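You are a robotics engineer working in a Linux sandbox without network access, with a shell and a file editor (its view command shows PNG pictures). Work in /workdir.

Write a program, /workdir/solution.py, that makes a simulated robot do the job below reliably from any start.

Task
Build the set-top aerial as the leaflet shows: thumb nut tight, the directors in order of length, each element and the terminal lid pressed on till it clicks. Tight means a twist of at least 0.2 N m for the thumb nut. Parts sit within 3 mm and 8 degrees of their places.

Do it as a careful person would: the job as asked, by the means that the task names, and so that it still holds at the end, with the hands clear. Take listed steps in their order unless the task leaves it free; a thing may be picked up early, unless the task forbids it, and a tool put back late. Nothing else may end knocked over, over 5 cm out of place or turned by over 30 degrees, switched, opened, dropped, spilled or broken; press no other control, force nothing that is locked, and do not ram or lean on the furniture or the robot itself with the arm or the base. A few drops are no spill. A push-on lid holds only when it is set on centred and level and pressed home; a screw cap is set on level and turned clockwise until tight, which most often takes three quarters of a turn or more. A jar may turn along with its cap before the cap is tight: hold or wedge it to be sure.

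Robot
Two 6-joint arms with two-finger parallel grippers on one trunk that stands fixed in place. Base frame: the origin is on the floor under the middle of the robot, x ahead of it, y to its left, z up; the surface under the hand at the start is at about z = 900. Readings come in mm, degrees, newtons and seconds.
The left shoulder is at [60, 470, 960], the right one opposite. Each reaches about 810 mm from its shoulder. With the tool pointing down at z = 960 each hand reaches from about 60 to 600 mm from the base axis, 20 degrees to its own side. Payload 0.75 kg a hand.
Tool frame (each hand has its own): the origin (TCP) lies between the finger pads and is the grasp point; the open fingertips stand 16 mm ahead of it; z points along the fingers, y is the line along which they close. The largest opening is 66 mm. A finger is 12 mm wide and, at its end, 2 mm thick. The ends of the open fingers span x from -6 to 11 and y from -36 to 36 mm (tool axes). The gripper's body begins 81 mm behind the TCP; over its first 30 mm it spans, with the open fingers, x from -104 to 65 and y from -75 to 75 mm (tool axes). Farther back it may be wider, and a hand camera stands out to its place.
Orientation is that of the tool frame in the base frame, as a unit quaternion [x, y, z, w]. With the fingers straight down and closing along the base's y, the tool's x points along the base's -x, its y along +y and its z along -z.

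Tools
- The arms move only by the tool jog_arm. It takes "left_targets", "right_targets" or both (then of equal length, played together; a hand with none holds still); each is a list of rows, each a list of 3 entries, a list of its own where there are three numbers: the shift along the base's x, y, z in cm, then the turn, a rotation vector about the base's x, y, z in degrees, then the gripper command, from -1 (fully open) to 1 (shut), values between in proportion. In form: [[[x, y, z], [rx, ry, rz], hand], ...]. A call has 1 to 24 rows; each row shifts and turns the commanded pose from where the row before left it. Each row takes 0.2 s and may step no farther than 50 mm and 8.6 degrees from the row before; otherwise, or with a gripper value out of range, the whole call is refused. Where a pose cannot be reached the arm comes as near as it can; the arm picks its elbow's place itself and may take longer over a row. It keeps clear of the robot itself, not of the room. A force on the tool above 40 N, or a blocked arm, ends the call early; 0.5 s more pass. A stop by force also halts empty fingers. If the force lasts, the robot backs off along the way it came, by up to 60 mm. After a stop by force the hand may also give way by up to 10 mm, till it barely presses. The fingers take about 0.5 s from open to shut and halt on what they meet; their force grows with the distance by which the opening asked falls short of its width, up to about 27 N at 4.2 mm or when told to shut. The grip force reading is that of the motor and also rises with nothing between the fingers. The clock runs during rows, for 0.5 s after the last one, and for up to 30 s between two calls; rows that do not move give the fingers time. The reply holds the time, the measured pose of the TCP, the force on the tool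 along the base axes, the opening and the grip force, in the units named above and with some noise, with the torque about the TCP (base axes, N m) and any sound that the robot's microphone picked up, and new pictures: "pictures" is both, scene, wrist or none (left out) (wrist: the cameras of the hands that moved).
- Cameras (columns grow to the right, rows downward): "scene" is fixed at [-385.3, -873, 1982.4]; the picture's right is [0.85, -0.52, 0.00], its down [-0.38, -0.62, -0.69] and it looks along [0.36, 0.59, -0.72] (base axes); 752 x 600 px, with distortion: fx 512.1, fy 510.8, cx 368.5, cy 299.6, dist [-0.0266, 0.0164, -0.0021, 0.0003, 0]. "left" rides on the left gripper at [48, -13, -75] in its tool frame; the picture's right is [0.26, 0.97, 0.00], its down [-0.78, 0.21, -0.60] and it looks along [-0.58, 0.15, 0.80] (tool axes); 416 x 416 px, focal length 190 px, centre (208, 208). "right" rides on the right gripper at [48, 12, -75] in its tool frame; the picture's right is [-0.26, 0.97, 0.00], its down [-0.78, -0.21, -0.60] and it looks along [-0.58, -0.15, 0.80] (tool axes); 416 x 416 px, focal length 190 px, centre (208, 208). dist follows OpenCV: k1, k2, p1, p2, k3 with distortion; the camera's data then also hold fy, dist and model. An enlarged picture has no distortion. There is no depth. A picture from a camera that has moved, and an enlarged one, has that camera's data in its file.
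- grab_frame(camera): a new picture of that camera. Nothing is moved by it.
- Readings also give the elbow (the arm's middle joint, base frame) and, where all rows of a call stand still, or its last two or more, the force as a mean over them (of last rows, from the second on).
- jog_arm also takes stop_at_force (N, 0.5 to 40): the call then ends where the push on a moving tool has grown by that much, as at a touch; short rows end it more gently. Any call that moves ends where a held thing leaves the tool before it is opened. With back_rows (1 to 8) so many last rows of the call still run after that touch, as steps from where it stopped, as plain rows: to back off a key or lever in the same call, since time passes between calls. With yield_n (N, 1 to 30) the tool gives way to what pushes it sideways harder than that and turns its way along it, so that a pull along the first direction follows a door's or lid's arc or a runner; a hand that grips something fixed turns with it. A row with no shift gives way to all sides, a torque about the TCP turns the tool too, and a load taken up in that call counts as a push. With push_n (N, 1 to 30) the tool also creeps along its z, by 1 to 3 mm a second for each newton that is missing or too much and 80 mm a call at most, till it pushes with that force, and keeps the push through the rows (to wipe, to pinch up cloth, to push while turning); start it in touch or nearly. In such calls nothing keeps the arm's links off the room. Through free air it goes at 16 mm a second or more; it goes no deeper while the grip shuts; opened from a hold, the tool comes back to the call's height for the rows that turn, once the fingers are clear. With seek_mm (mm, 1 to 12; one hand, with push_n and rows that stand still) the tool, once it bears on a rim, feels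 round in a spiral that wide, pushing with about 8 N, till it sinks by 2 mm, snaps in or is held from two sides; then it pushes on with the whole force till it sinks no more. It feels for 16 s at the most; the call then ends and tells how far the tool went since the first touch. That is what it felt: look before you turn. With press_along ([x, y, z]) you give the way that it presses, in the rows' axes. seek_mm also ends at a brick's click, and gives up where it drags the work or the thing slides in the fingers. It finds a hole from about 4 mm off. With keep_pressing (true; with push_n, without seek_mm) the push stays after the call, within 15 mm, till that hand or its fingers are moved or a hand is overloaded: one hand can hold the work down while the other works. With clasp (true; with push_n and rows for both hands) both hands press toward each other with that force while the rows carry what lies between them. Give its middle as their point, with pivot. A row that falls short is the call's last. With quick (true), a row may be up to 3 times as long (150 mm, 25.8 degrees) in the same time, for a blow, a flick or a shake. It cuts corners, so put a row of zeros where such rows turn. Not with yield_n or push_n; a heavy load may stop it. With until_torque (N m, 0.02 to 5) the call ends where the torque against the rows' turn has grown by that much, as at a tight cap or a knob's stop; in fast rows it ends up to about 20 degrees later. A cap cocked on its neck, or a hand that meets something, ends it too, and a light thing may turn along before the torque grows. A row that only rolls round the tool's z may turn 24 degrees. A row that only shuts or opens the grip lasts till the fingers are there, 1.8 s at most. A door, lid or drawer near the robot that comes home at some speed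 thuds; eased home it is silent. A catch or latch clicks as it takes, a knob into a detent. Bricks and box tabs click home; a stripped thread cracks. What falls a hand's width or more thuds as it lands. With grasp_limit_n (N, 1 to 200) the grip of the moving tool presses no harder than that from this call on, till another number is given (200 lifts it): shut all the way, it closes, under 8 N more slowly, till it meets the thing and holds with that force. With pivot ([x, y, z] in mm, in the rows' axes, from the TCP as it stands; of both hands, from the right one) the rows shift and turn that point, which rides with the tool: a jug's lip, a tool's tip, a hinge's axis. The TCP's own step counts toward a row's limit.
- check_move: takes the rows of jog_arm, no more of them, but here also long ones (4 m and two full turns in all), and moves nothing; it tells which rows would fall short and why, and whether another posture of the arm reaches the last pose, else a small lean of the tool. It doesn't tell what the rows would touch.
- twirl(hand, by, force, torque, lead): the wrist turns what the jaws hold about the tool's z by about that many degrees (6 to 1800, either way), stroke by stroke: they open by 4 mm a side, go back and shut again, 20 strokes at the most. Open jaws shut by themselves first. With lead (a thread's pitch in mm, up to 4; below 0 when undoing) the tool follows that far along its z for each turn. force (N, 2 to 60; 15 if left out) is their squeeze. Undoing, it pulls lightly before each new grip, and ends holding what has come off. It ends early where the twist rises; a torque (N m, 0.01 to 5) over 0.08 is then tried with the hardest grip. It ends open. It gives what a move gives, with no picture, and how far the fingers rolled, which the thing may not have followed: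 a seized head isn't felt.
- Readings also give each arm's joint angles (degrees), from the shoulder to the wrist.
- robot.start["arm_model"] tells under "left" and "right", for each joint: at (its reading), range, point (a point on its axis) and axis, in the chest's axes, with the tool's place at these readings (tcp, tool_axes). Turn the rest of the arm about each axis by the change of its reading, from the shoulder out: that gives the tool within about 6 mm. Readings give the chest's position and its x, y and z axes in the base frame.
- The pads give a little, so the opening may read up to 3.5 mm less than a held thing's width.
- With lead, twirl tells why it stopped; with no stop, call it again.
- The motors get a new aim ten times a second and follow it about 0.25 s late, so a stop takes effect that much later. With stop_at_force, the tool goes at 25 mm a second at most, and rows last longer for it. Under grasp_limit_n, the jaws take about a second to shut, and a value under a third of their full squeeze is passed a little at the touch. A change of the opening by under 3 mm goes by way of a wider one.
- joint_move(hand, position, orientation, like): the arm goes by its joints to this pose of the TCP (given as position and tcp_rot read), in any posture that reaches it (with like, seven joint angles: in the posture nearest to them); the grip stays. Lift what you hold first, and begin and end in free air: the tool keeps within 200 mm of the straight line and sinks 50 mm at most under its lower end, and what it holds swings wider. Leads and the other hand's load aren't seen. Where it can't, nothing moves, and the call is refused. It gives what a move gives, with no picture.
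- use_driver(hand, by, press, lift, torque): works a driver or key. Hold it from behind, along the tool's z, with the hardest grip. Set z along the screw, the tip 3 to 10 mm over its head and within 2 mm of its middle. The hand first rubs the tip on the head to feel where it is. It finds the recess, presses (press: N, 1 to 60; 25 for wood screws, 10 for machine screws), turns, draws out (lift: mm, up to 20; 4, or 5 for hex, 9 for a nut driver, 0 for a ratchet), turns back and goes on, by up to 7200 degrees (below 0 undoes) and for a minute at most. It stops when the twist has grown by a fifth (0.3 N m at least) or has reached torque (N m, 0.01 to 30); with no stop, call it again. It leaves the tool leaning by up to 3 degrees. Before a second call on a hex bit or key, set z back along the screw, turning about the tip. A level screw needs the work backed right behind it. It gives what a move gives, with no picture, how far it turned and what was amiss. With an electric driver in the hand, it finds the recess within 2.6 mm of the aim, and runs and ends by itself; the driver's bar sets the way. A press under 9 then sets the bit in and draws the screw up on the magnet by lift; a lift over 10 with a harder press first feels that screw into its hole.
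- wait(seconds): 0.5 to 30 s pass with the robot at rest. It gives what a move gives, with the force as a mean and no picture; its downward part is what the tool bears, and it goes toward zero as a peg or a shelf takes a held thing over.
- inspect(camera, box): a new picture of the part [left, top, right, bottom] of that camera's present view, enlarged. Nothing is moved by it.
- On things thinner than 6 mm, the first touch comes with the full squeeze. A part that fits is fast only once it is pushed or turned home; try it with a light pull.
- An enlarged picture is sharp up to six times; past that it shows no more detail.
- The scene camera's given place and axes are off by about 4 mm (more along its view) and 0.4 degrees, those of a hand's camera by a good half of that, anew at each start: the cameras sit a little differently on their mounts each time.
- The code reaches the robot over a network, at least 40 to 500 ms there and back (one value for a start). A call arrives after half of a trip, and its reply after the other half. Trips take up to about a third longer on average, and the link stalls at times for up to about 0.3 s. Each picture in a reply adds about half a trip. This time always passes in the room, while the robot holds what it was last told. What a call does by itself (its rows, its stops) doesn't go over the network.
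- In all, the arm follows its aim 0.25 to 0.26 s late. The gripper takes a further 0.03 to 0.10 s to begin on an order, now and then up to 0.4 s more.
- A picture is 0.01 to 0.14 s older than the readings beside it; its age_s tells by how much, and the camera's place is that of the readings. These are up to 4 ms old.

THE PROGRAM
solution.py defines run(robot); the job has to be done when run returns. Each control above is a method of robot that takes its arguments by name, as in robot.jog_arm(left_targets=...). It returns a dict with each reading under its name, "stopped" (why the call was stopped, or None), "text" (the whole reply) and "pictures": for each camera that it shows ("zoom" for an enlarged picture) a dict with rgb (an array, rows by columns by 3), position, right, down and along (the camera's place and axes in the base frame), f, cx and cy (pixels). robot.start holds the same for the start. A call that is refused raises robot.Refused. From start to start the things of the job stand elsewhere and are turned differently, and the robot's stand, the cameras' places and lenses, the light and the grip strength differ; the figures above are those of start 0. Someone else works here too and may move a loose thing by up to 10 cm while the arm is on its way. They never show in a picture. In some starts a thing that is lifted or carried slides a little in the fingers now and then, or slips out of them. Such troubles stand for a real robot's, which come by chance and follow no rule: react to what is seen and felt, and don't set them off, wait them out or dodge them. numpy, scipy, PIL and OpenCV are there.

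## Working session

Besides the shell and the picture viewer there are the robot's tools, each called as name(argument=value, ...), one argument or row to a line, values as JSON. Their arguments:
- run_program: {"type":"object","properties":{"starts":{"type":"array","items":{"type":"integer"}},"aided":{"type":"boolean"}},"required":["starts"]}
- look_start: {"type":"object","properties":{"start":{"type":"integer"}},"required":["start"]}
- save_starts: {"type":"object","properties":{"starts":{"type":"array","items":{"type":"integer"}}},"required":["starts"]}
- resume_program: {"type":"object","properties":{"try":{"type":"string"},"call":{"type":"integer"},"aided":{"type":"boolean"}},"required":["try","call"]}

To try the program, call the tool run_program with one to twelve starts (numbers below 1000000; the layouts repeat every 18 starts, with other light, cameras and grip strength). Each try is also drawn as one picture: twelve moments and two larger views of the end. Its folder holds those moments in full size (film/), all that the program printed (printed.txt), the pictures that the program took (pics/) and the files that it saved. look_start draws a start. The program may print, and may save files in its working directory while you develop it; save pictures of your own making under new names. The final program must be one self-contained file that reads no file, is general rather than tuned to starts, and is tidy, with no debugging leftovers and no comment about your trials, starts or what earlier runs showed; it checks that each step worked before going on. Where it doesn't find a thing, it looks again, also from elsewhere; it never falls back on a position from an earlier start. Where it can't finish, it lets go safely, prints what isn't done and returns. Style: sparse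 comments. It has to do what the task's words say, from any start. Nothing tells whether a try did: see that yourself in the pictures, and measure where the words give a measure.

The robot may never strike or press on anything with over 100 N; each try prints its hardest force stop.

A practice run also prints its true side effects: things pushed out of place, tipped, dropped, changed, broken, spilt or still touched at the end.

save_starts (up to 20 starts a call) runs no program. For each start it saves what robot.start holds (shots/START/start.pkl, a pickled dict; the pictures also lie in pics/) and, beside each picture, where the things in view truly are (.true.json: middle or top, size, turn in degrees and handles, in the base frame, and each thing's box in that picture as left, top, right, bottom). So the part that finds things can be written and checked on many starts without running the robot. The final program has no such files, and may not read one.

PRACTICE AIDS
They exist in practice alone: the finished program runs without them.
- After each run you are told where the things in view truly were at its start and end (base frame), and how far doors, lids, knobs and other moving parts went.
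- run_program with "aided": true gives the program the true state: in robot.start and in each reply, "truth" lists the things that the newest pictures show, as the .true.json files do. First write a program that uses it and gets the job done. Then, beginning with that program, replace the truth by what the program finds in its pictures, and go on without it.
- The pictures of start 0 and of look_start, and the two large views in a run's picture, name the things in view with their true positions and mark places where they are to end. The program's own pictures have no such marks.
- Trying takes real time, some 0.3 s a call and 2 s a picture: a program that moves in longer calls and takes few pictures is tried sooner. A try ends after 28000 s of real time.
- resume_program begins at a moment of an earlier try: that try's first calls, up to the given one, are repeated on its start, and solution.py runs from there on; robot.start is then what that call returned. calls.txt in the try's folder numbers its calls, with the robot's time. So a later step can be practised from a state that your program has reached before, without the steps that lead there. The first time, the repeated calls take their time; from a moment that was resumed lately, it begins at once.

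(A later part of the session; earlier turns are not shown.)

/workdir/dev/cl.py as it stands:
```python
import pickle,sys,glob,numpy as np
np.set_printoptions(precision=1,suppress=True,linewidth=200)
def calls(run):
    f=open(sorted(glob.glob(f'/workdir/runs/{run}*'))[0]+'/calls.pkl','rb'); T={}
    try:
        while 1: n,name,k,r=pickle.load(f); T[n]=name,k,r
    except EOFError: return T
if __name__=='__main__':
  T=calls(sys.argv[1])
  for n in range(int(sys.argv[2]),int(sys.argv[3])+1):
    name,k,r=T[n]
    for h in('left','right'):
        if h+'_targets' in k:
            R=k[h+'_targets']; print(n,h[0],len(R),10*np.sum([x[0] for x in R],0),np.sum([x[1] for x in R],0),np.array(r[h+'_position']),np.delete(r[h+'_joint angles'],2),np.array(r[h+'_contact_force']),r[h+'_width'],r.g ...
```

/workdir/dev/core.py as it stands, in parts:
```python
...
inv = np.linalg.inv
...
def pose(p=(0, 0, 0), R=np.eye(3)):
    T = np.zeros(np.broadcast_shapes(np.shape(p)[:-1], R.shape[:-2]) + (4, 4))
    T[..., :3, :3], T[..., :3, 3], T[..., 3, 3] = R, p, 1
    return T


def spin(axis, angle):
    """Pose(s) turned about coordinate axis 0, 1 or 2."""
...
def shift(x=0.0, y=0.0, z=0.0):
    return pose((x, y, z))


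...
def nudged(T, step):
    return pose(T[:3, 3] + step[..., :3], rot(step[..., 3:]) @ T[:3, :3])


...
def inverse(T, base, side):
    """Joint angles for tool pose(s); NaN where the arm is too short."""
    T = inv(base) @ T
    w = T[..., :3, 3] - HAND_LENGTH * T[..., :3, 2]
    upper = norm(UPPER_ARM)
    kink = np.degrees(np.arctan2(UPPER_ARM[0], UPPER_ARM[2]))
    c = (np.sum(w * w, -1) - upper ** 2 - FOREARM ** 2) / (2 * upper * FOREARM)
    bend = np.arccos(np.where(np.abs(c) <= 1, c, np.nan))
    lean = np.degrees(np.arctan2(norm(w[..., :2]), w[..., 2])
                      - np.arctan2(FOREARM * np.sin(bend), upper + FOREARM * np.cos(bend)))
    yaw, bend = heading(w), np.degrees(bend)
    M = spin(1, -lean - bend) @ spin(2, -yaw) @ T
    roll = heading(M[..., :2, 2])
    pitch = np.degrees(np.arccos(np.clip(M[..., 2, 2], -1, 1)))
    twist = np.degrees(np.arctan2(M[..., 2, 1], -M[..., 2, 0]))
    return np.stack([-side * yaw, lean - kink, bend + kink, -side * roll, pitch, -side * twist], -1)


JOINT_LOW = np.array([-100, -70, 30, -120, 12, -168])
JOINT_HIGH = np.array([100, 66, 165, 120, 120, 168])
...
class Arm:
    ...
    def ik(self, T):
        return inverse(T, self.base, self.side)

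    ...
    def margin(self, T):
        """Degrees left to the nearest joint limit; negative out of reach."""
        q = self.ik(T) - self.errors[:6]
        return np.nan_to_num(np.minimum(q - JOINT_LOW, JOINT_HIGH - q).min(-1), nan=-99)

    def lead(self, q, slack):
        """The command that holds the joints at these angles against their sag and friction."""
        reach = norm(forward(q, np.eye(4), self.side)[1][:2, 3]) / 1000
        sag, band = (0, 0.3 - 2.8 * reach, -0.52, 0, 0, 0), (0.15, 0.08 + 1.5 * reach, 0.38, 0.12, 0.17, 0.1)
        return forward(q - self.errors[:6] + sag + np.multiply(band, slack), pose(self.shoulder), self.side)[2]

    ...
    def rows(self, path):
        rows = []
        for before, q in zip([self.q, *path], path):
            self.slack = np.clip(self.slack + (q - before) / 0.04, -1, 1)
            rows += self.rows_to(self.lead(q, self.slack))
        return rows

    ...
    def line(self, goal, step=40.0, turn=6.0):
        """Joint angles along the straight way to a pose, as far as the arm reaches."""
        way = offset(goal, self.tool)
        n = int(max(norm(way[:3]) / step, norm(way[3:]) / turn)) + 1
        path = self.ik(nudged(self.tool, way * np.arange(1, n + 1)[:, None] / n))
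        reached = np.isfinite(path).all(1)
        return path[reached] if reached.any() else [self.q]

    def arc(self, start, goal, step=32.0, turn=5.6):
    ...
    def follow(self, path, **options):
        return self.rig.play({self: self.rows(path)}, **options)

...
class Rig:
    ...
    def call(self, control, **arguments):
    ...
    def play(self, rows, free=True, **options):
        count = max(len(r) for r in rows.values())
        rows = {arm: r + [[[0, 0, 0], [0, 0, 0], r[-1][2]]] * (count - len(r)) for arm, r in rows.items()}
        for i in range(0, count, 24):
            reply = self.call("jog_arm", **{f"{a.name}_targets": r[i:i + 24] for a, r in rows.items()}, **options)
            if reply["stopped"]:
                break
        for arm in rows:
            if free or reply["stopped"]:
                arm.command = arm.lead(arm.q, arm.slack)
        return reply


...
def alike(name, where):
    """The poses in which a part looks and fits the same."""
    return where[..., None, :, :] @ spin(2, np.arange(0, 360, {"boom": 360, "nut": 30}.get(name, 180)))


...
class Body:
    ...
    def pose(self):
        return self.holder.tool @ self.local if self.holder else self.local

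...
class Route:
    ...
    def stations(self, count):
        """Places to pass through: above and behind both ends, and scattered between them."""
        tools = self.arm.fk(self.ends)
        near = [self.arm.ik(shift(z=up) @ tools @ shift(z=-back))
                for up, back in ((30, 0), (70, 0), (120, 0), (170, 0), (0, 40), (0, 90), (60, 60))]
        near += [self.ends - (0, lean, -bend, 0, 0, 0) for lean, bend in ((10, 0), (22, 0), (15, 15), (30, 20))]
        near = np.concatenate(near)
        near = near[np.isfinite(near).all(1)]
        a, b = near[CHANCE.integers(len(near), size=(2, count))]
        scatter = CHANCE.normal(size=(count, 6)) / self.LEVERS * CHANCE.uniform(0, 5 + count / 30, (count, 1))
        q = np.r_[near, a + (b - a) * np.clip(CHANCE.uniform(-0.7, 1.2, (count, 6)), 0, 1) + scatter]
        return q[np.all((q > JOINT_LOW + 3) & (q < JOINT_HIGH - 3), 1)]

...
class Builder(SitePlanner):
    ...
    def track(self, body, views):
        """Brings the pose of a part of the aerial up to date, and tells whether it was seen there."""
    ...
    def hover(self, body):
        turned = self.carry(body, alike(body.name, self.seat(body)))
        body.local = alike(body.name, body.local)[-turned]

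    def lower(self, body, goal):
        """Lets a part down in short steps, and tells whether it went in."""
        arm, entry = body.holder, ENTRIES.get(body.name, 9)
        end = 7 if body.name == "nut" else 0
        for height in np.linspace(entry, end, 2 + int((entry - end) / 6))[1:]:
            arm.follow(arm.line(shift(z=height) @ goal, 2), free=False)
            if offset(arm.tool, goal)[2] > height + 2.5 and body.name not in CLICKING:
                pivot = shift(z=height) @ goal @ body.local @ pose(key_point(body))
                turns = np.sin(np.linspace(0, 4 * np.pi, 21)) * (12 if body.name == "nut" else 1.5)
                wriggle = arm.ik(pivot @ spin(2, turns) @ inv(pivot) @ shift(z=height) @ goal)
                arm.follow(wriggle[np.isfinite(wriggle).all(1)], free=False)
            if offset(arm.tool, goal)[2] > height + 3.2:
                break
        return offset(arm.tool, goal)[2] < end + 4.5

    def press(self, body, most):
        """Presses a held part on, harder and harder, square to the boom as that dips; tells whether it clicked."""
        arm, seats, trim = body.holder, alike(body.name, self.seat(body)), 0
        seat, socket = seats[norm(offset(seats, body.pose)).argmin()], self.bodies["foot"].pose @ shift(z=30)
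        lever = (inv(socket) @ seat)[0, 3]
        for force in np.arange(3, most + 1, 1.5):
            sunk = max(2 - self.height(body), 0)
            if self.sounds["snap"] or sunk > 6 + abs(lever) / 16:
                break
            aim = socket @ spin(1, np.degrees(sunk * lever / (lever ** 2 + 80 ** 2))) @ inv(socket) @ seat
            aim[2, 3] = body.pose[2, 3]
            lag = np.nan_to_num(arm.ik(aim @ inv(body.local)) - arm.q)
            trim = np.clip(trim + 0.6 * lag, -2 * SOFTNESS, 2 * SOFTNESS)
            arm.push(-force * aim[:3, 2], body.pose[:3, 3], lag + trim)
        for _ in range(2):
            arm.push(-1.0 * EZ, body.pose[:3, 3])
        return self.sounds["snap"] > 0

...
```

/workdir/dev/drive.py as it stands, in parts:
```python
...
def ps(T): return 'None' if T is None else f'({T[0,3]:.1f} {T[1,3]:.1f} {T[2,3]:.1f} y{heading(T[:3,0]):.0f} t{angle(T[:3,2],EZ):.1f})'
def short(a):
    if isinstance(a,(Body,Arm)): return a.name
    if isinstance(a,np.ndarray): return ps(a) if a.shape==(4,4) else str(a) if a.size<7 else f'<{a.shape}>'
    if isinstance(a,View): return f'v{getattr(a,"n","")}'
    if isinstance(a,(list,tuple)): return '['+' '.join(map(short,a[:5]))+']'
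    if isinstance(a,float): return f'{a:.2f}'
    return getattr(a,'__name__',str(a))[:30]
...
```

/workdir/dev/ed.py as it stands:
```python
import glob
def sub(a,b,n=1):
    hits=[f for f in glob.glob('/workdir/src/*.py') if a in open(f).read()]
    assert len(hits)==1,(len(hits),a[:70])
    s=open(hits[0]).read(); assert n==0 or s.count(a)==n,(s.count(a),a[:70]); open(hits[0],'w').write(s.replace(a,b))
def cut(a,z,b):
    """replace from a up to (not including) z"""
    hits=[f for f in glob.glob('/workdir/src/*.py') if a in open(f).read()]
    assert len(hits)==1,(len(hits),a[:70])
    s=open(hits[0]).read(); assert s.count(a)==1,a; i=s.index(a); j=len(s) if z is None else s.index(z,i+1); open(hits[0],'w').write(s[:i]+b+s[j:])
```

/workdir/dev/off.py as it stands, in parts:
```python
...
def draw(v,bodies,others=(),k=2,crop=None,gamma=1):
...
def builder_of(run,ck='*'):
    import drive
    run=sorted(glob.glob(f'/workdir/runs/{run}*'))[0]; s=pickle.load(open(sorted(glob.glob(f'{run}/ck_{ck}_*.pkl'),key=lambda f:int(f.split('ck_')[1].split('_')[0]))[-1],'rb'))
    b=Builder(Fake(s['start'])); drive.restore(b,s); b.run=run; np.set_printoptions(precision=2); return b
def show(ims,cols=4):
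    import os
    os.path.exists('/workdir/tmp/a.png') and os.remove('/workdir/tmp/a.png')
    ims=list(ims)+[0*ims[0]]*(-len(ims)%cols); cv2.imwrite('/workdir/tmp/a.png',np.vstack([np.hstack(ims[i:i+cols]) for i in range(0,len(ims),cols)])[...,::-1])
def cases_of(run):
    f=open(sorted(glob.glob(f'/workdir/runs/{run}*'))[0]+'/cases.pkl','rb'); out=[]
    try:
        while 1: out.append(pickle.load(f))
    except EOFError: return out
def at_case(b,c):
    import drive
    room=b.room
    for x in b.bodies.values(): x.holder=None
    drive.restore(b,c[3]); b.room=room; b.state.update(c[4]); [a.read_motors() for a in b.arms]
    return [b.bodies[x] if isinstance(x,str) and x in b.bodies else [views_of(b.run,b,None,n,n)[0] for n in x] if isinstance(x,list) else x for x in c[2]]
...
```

```bash
cd /workdir/dev && python - <<'E'
from ed import *
sub('''        body.local = alike(body.name, body.local)[-turned]
''','''        body.local, body.holder.taken = alike(body.name, np.array([body.local, body.holder.taken]))[:, -turned]
''')
sub('''"""Joint angles for tool pose(s); NaN where the arm is too short."""''','''"""Joint angles for tool pose(s); the arm is stretched out where it is too short."""''')
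sub('''np.arccos(np.where(np.abs(c) <= 1, c, np.nan))''','''np.arccos(np.clip(c, -1, 1))''')
sub('''return np.nan_to_num(np.minimum(q - JOINT_LOW, JOINT_HIGH - q).min(-1), nan=-99)''','''return np.minimum(q - JOINT_LOW, JOINT_HIGH - q).min(-1)''')
sub('''        path = self.ik(nudged(self.tool, way * np.arange(1, n + 1)[:, None] / n))
        reached = np.isfinite(path).all(1)
        return path[reached] if reached.any() else [self.q]
''','''        return self.along(nudged(self.tool, way * np.arange(1, n + 1)[:, None] / n))

    def along(self, tools):
        reached = self.margin(tools) > -15
        return self.ik(tools[reached]) if reached.any() else [self.q]
''')
sub('''                wriggle = arm.ik(pivot @ spin(2, turns) @ inv(pivot) @ shift(z=height) @ goal)
                arm.follow(wriggle[np.isfinite(wriggle).all(1)], free=False)
''','''                arm.follow(arm.along(pivot @ spin(2, turns) @ inv(pivot) @ shift(z=height) @ goal), free=False)
''')
sub('''        near = near[np.isfinite(near).all(1)]
''','')
sub('''lag = np.nan_to_num(arm.ik(aim @ inv(body.local)) - arm.q)''','''lag = arm.line(aim @ inv(body.local))[-1] - arm.q''')
cut('''        for i in range(0, count, 24):
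            reply = self.call("jog_arm"''',None,'''        done = False
        try:
            for i in range(0, count, 24):
                reply = self.call("jog_arm", **{f"{a.name}_targets": r[i:i + 24] for a, r in rows.items()}, **options)
                if reply["stopped"]:
                    break
            done = not reply["stopped"]
        finally:
            for arm in rows if free or not done else ():
                arm.command = arm.lead(arm.q, arm.slack)
        return reply
''')
E
python - <<'E'
from cl import *
T=calls('026_start0'); print(T[624][2]['stopped'])
E
cat > t.py <<'E'
from off import *
from drive import ps
b=builder_of('026_start7'); ims=[]
for c in cases_of('026_start7'):
    if c[1]=='track' and c[0] in (217,328):
        body,V=at_case(b,c); b.track(body,V); boom=b.bodies['boom']; print([t.slide for t in body.traces],ps(body.pose))
        ims+=[draw(v,[body],[boom],k=1.2,gamma=.7) for v in V]
show(ims,3)
E
python t.py
```

```text
stopped in row 7 (right hand): the held thing left the tool; the commanded pose is now the measured one
[array([ 0.03, -0.03]), array([-0.03,  0.01])] (376.4 -96.2 911.4 y77 t0.4)
[array([-1.04,  0.18]), array([-0.14, -0.02]), array([-0.75,  0.74])] (375.3 -94.8 911.6 y76 t0.5)
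```

View /workdir/tmp/a.png

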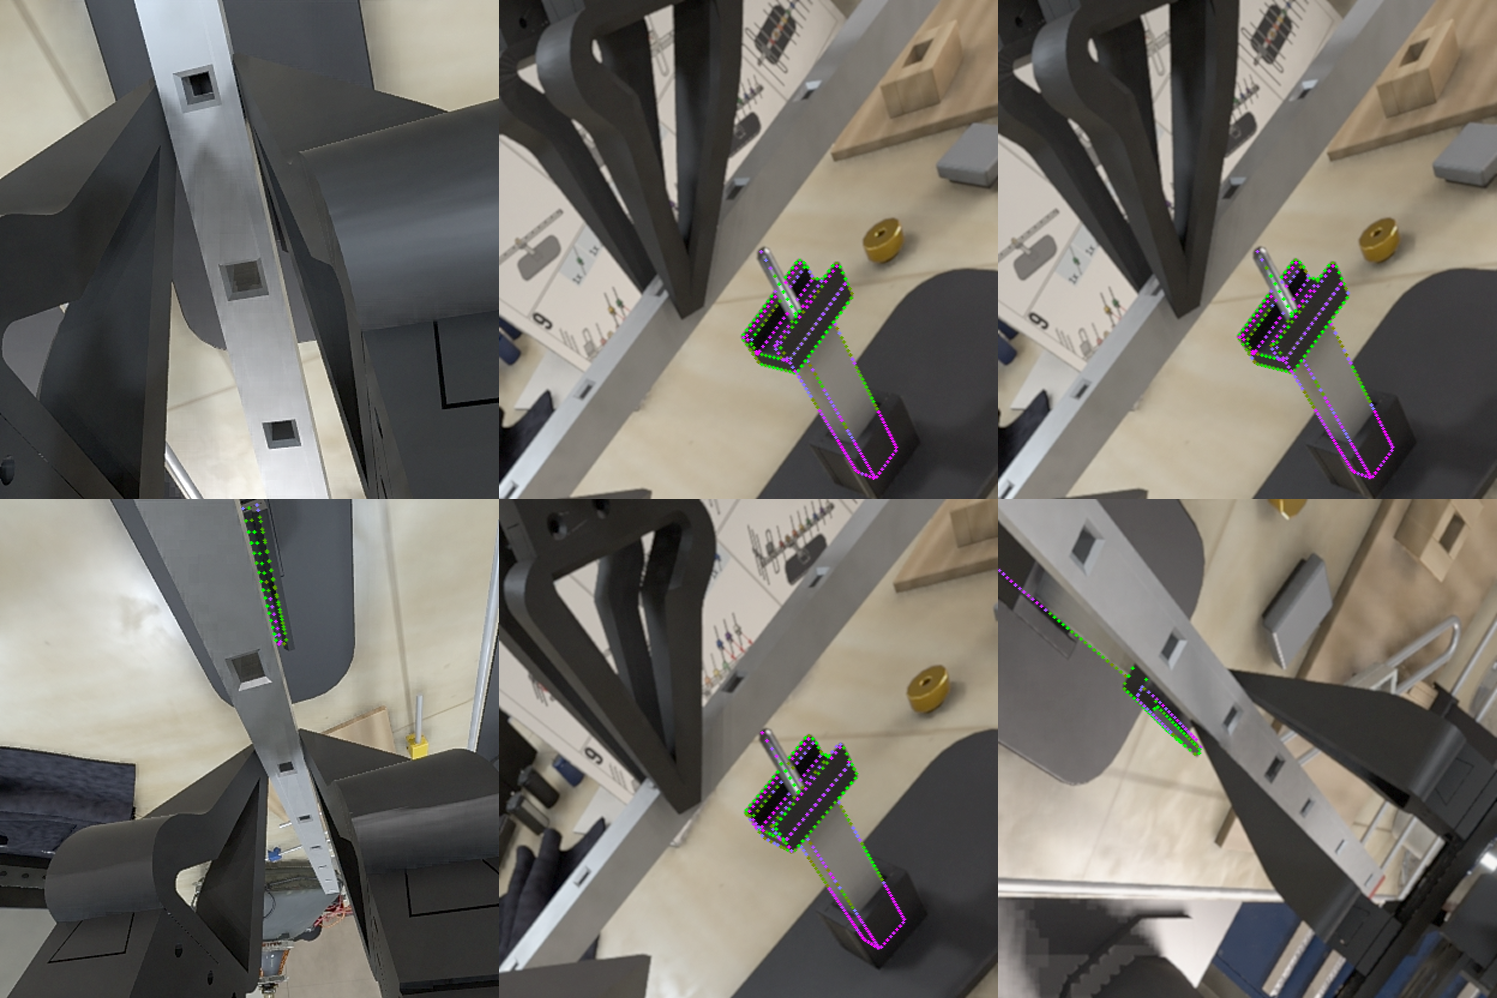

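```bash
cd /workdir; wc -l src/*.py; cat src/n_build.py
```

```text
   127 src/a_geom.py
   218 src/b_arm.py
   101 src/c_view.py
   101 src/d_shape.py
    65 src/e_parts.py
   175 src/f_fit.py
   149 src/g_calib.py
   279 src/h_find.py
   176 src/i_room.py
   120 src/j_grasp.py
   197 src/k_look.py
   233 src/l_handle.py
   187 src/m_site.py
   297 src/n_build.py
  2425 total


# ---------------------------------------------------------------- building

ENTRIES = {"mast": 34, "boom": 31.3, "nut": 16.3, "lid": 6}  # the height over its seat at which a part first touches
CLICKING = ("reflector", "dipole", "lid", *DIRECTORS)
TIGHT = 0.25  # N m beyond the twist of the free-running nut
NUT_WIDTH, PITCH, STROKE = 24.8, 1.0, 280


def key_point(body):
    """Where a part meets its seat, in the part's frame."""
    return STUD_HOLE * EX * (body.name == "boom")


class Builder(SitePlanner):
    """Fits the parts in the leaflet's order."""

    def __init__(self, robot):
        super().__init__(robot)
        self.tight, self.pops_mended = False, 0

    def host(self, body):
        return self.bodies[SEATS[body.name][0]]

    def seat(self, body):
        return self.host(body).pose @ SEATS[body.name][1]

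    def height(self, body):
        return apply(inv(self.seat(body)) @ body.pose, key_point(body))[2]

    def sits(self, body):
        """Whether the part is on its seat; the boom droops and the nut stands high until it is tight."""
        seat, point = self.seat(body), key_point(body)
        gap = apply(body.pose, point) - apply(seat, point)
        turn = norm(offset(alike(body.name, body.pose), seat)[:, 3:]).min()
        high, askew = {"nut": (12, 22), "boom": (5.5, 11)}.get(body.name, (4.6 if body.name == "lid" else 5.5, 9))
        return norm(gap[:2]) < 3.5 and abs(gap[2]) < high and turn < askew

    def carry_along(self, host, before):
        """What is fitted on a part that has moved has moved with it."""
        for body in self.fitted:
            if self.host(body) is host:
                old, body.local = body.local, host.local @ inv(before) @ body.local
                self.carry_along(body, old)

    def track(self, body, views):
        """Brings the pose of a part of the aerial up to date, and tells whether it was seen there."""
        before, pivot = body.local, pose(key_point(body))
        bases = [before @ spin(0, -np.degrees(np.arcsin(before[2, 1])))]
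        if body.name in SEATS:
            seats = alike(body.name, self.seat(body))
            bases.append(seats[norm(offset(seats, before)).argmin()])
        turns = [np.eye(4), *spin(2, np.array([-3, 3])), *spin(1, np.array([-7, -3.5, 3.5, 7]))]
        starts = [base @ pivot @ turn @ inv(pivot) for base in bases for turn in turns[:7 if body.name in SEATS else 3]]
        guess = refit(body, starts, views, self.others(body), (4, 4, 3, 1, 1, 3),
                      lambda where: 0.002 * norm(offset(where @ pivot, before @ pivot)))
        if guess.support > 0.8 * SURE:
            body.adopt(guess)
            self.carry_along(body, before)
        return guess.support > 0.8 * SURE

    def review(self, body):
        radius, views = np.clip(norm(body.shape.high) + 20, 40, 240), []
        for _ in range(2):
            views.append(self.look(body.middle, radius, views, 40, [body]))
        if body.name in CLICKING:
            self.track(self.host(body), views)
        return self.track(body, views)

    def find_aerial(self):
        foot, before = self.bodies["foot"], self.bodies["foot"].local
        if not self.review(foot):
            self.locate(foot)
            foot.local = foot.local @ spin(2, 180 * (angle(before[:3, 0], foot.pose[:3, 0]) > 90))
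            self.carry_along(foot, before)
        for body in self.fitted[:2]:
            self.review(body)

    def watch(self, body, sides=2):
        """Measures a held part and its seat together, with its own hand's camera and with the other one's."""
        host, entry = self.host(body), ENTRIES.get(body.name, 9)
        point = apply(self.seat(body), key_point(body) + (entry + 6) * EZ)
        radius = {"nut": 32, "lid": 45}.get(body.name, 75)
        views = [self.zoom(body.holder, point, 0.8 * radius)]
        for _ in range(sides):
            views.append(self.look(point, radius, views, 25, [body, host]))
        self.feel(body, views)
        if not self.track(host, views):
            self.find_aerial()
            return False
        before = host.local
        fit([body, host], views, self.others(body, host), (2.5, 1.5, 1.2), leeway=(2, 2, 2, 1, 1, 1))
        self.carry_along(host, before)
        return body.support > 0.7 * SURE

    def line_up(self, body, attempt):
        """Holds the part just over its seat; later attempts aim a little beside where the last one stuck."""
        arm, entry = body.holder, ENTRIES.get(body.name, 9)
        aside = spin(2, 137 * attempt)[:3, 0] * 0.6 * np.sqrt(max(attempt - 1, 0))
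        for _ in range(6):
            seen = self.watch(body, 1 if self.height(body) > entry + 10 else 2)
            goal = pose(aside - entry * EZ) @ self.seat(body) @ shift(z=entry) @ inv(body.local)
            error = offset(shift(z=entry + 5) @ goal, arm.tool)
            if not seen or norm(error[:2]) > 15 or norm(error[3:]) > 12:
                arm.follow(arm.line(shift(z=10) @ arm.tool, 5))
                self.hover(body)
            elif norm(error * (1, 1, 0.5, 1, 1, 1)) > 3.5:
                arm.settle(shift(z=entry + 5) @ goal, 2, step=5)
            else:
                arm.settle(shift(z=entry + 3) @ goal, 0.7, step=3)
                return goal
        raise Trouble(f"the {body.name} does not line up with its seat")

    def hover(self, body):
        turned = self.carry(body, alike(body.name, self.seat(body)))
        body.local, body.holder.taken = alike(body.name, np.array([body.local, body.holder.taken]))[:, -turned]

    def lower(self, body, goal):
        """Lets a part down in short steps, and tells whether it went in."""
        arm, entry = body.holder, ENTRIES.get(body.name, 9)
        end = 7 if body.name == "nut" else 0
        for height in np.linspace(entry, end, 2 + int((entry - end) / 6))[1:]:
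            arm.follow(arm.line(shift(z=height) @ goal, 2), free=False)
            if offset(arm.tool, goal)[2] > height + 2.5 and body.name not in CLICKING:
                pivot = shift(z=height) @ goal @ body.local @ pose(key_point(body))
                turns = np.sin(np.linspace(0, 4 * np.pi, 21)) * (12 if body.name == "nut" else 1.5)
                arm.follow(arm.along(pivot @ spin(2, turns) @ inv(pivot) @ shift(z=height) @ goal), free=False)
            if offset(arm.tool, goal)[2] > height + 3.2:
                break
        return offset(arm.tool, goal)[2] < end + 4.5

    def press(self, body, most):
        """Presses a held part on, harder and harder, square to the boom as that dips; tells whether it clicked."""
        arm, seats, trim = body.holder, alike(body.name, self.seat(body)), 0
        seat, socket = seats[norm(offset(seats, body.pose)).argmin()], self.bodies["foot"].pose @ shift(z=30)
        lever = (inv(socket) @ seat)[0, 3]
        for force in np.arange(3, most + 1, 1.5):
            sunk = max(2 - self.height(body), 0)
            if self.sounds["snap"] or sunk > 6 + abs(lever) / 16:
                break
            aim = socket @ spin(1, np.degrees(sunk * lever / (lever ** 2 + 80 ** 2))) @ inv(socket) @ seat
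            aim[2, 3] = body.pose[2, 3]
            lag = arm.line(aim @ inv(body.local))[-1] - arm.q
            trim = np.clip(trim + 0.6 * lag, -2 * SOFTNESS, 2 * SOFTNESS)
            arm.push(-force * aim[:3, 2], body.pose[:3, 3], lag + trim)
        for _ in range(2):
            arm.push(-1.0 * EZ, body.pose[:3, 3])
        return self.sounds["snap"] > 0

    def insert(self, body):
        arm = body.holder
        self.hover(body)
        for attempt in range(9 if body.name == "nut" else 5):
            goal = self.line_up(body, attempt)
            self.sounds["snap"] = 0
            inside = self.lower(body, goal)
            if body.name in CLICKING:
                inside = self.press(body, 10 if inside else 5) or self.watch(body) and self.sits(body)
            elif inside:
                arm.push(-2.5 * EZ, apply(body.pose, key_point(body)))
            if inside:
                arm.let_go()
                arm.back_off()
                return
            arm.follow(arm.line(shift(z=ENTRIES.get(body.name, 9) + 6) @ goal, 4))
        raise Trouble(f"the {body.name} does not go onto its seat")

    def press_again(self, body):
        grasps, where = Grasps(body.name, body.shape), body.pose
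        cost = self.seat_costs(body, where, self.obstacles(body), turned=False) + grasps.costs
        if not np.isfinite(cost.min()):
            raise NoWay(f"no hand gets at the {body.name}")
        side, index = np.unravel_index((cost + self.whims(cost.shape)).argmin(), cost.shape)
        arm, self.sounds["snap"] = self.arms[side], 0
        self.grip(arm, body, grasps.tools[index], grasps.widths[index])
        self.press(body, 15)
        arm.let_go()
        arm.back_off()
        body.local = where

    def on_aerial(self, body):
        """Whether a part that was let go of up on the aerial is still there."""
        return not body.holder and body.local is not None and norm(offset(body.pose, self.seat(body))[:3]) < 30 and self.review(body)

    def fit_part(self, body):
        aloft = self.on_aerial(body)
        if not (aloft and self.sits(body)):
            site = self.bodies["foot"].pose
            if not aloft:
                self.uncover(body, site)
            try:
                self.fetch(body, self.seat_costs(body, self.seat(body), self.obstacles(body)))
            except NoGrasp:
                self.move_aside(body, self.ghosts(site, body.name), self.onward_costs(body, site))
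                raise
            self.insert(body)
            if not (body.name in CLICKING and self.sounds["snap"]) and not (self.review(body) and self.sits(body)):
                raise Trouble(f"the {body.name} is not on its seat")
        if body.name in CLICKING:
            if not self.sounds["snap"]:
                self.press_again(body)
            if not self.sounds["snap"]:
                raise Trouble(f"the {body.name} has not clicked")
            body.local = self.seat(body)
        self.fitted.append(body)
        self.sounds["snap"] = 0

    def mend(self):
        """After a pop, finds the part that has come loose and presses it on again."""
        for body in [body for body in self.fitted[::-1] if body.name in CLICKING]:
            if self.pops_mended >= self.sounds["pop"]:
                return
            if self.review(body) and self.sits(body):
                self.press_again(body)
                self.pops_mended += self.sounds.pop("snap")
            else:
                self.fitted.remove(body)
                self.pops_mended += 1
        self.pops_mended = self.sounds["pop"]

    def twist(self, arm):
        return np.mean([self.call("wait", seconds=0.5)[f"{arm.name}_moment"][2] for _ in range(3)])

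    def twist_home(self, arm, free_twist):
        """Turns on in small steps, bearing down to keep the foot still, and tells whether the nut got tight."""
        arm.push(-6 * EZ)
        for step in range(16):
            twist = self.twist(arm) - free_twist
            if twist > TIGHT or arm.margin(arm.tool) < -3 or (step > 4 and twist < 0.06):
                return twist > TIGHT
            arm.roll(np.clip(70 * (TIGHT - twist), 3, 8))
        return False

    def stroke(self, arm, twists):
        """Grips the nut and turns it as far as the wrist goes, or till it is tight."""
        arm.set_opening(0)
        for _ in range(2):
            if abs(arm.width - NUT_WIDTH) > 3:
                raise Trouble("the fingers have no hold on the nut")
            if arm.roll(STROKE / 2, until_torque=0.11)["stopped"] or arm.reading("moment")[2] > np.median(twists) + 0.1:
                self.tight = self.twist_home(arm, np.median(twists)) and abs(arm.width - NUT_WIDTH) < 3
                break
            twists.append(arm.reading("moment")[2])
        arm.set_opening(NUT_WIDTH + SLACK)

    def tighten(self):
        nut, twists = self.bodies["nut"], [0.05]
        arm = min(self.arms, key=lambda arm: strain(arm, screwing_pose(arm, nut.pose)))
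        arm.opening = NUT_WIDTH + SLACK
        self.move(arm, shift(z=18) @ screwing_pose(arm, nut.pose, 150))
        for strokes in range(16):
            if strokes % 3 == 0:
                own = self.zoom(arm, nut.middle, 30)
                nut.local = levelled(nut.local, nut.local[2, 3])
                if not self.track(nut, [own, self.look(nut.middle, 40, [own], 25, [nut], [self.other(arm)])]):
                    raise Trouble("the nut is not where it was")
            arm.settle(screwing_pose(arm, nut.pose, 150), 1.5, step=5)
            self.stroke(arm, twists)
            if self.tight:
                arm.back_off(22)
                return self.find_aerial()
            nut.local[2, 3] = max(nut.local[2, 3] - PITCH * STROKE / 360, self.seat(nut)[2, 3])
            arm.follow(arm.arc(arm.q, arm.ik(shift(z=2) @ screwing_pose(arm, nut.pose, 150))))
        raise Trouble("the nut does not get tight")

    def remaining(self):
        return [name for name in SEATS if self.bodies[name] not in self.fitted]

    def build(self):
        self.survey()
        self.persist(self.set_foot)
        for _ in range(2 * len(SEATS)):
            if not self.remaining():
                return
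            name = self.remaining()[0]
            self.persist(self.fit_part, self.bodies[name])
            if name == "nut":
                self.persist(self.tighten)
            self.persist(self.mend)

    def finish(self):
        """Leaves the hands empty and clear of the aerial."""
        for arm in self.arms:
            with contextlib.suppress(Trouble):
                self.persist(self.rest, arm)


def run(robot):
    builder = Builder(robot)
    try:
        builder.build()
        print("The aerial is built.")
    except Trouble as trouble:
        undone = builder.remaining() + ["tightening the nut"] * (not builder.tight)
        print(f"Stopped: {trouble}. Not done: {', '.join(undone) or 'making sure of every click'}.")
    builder.finish()
```

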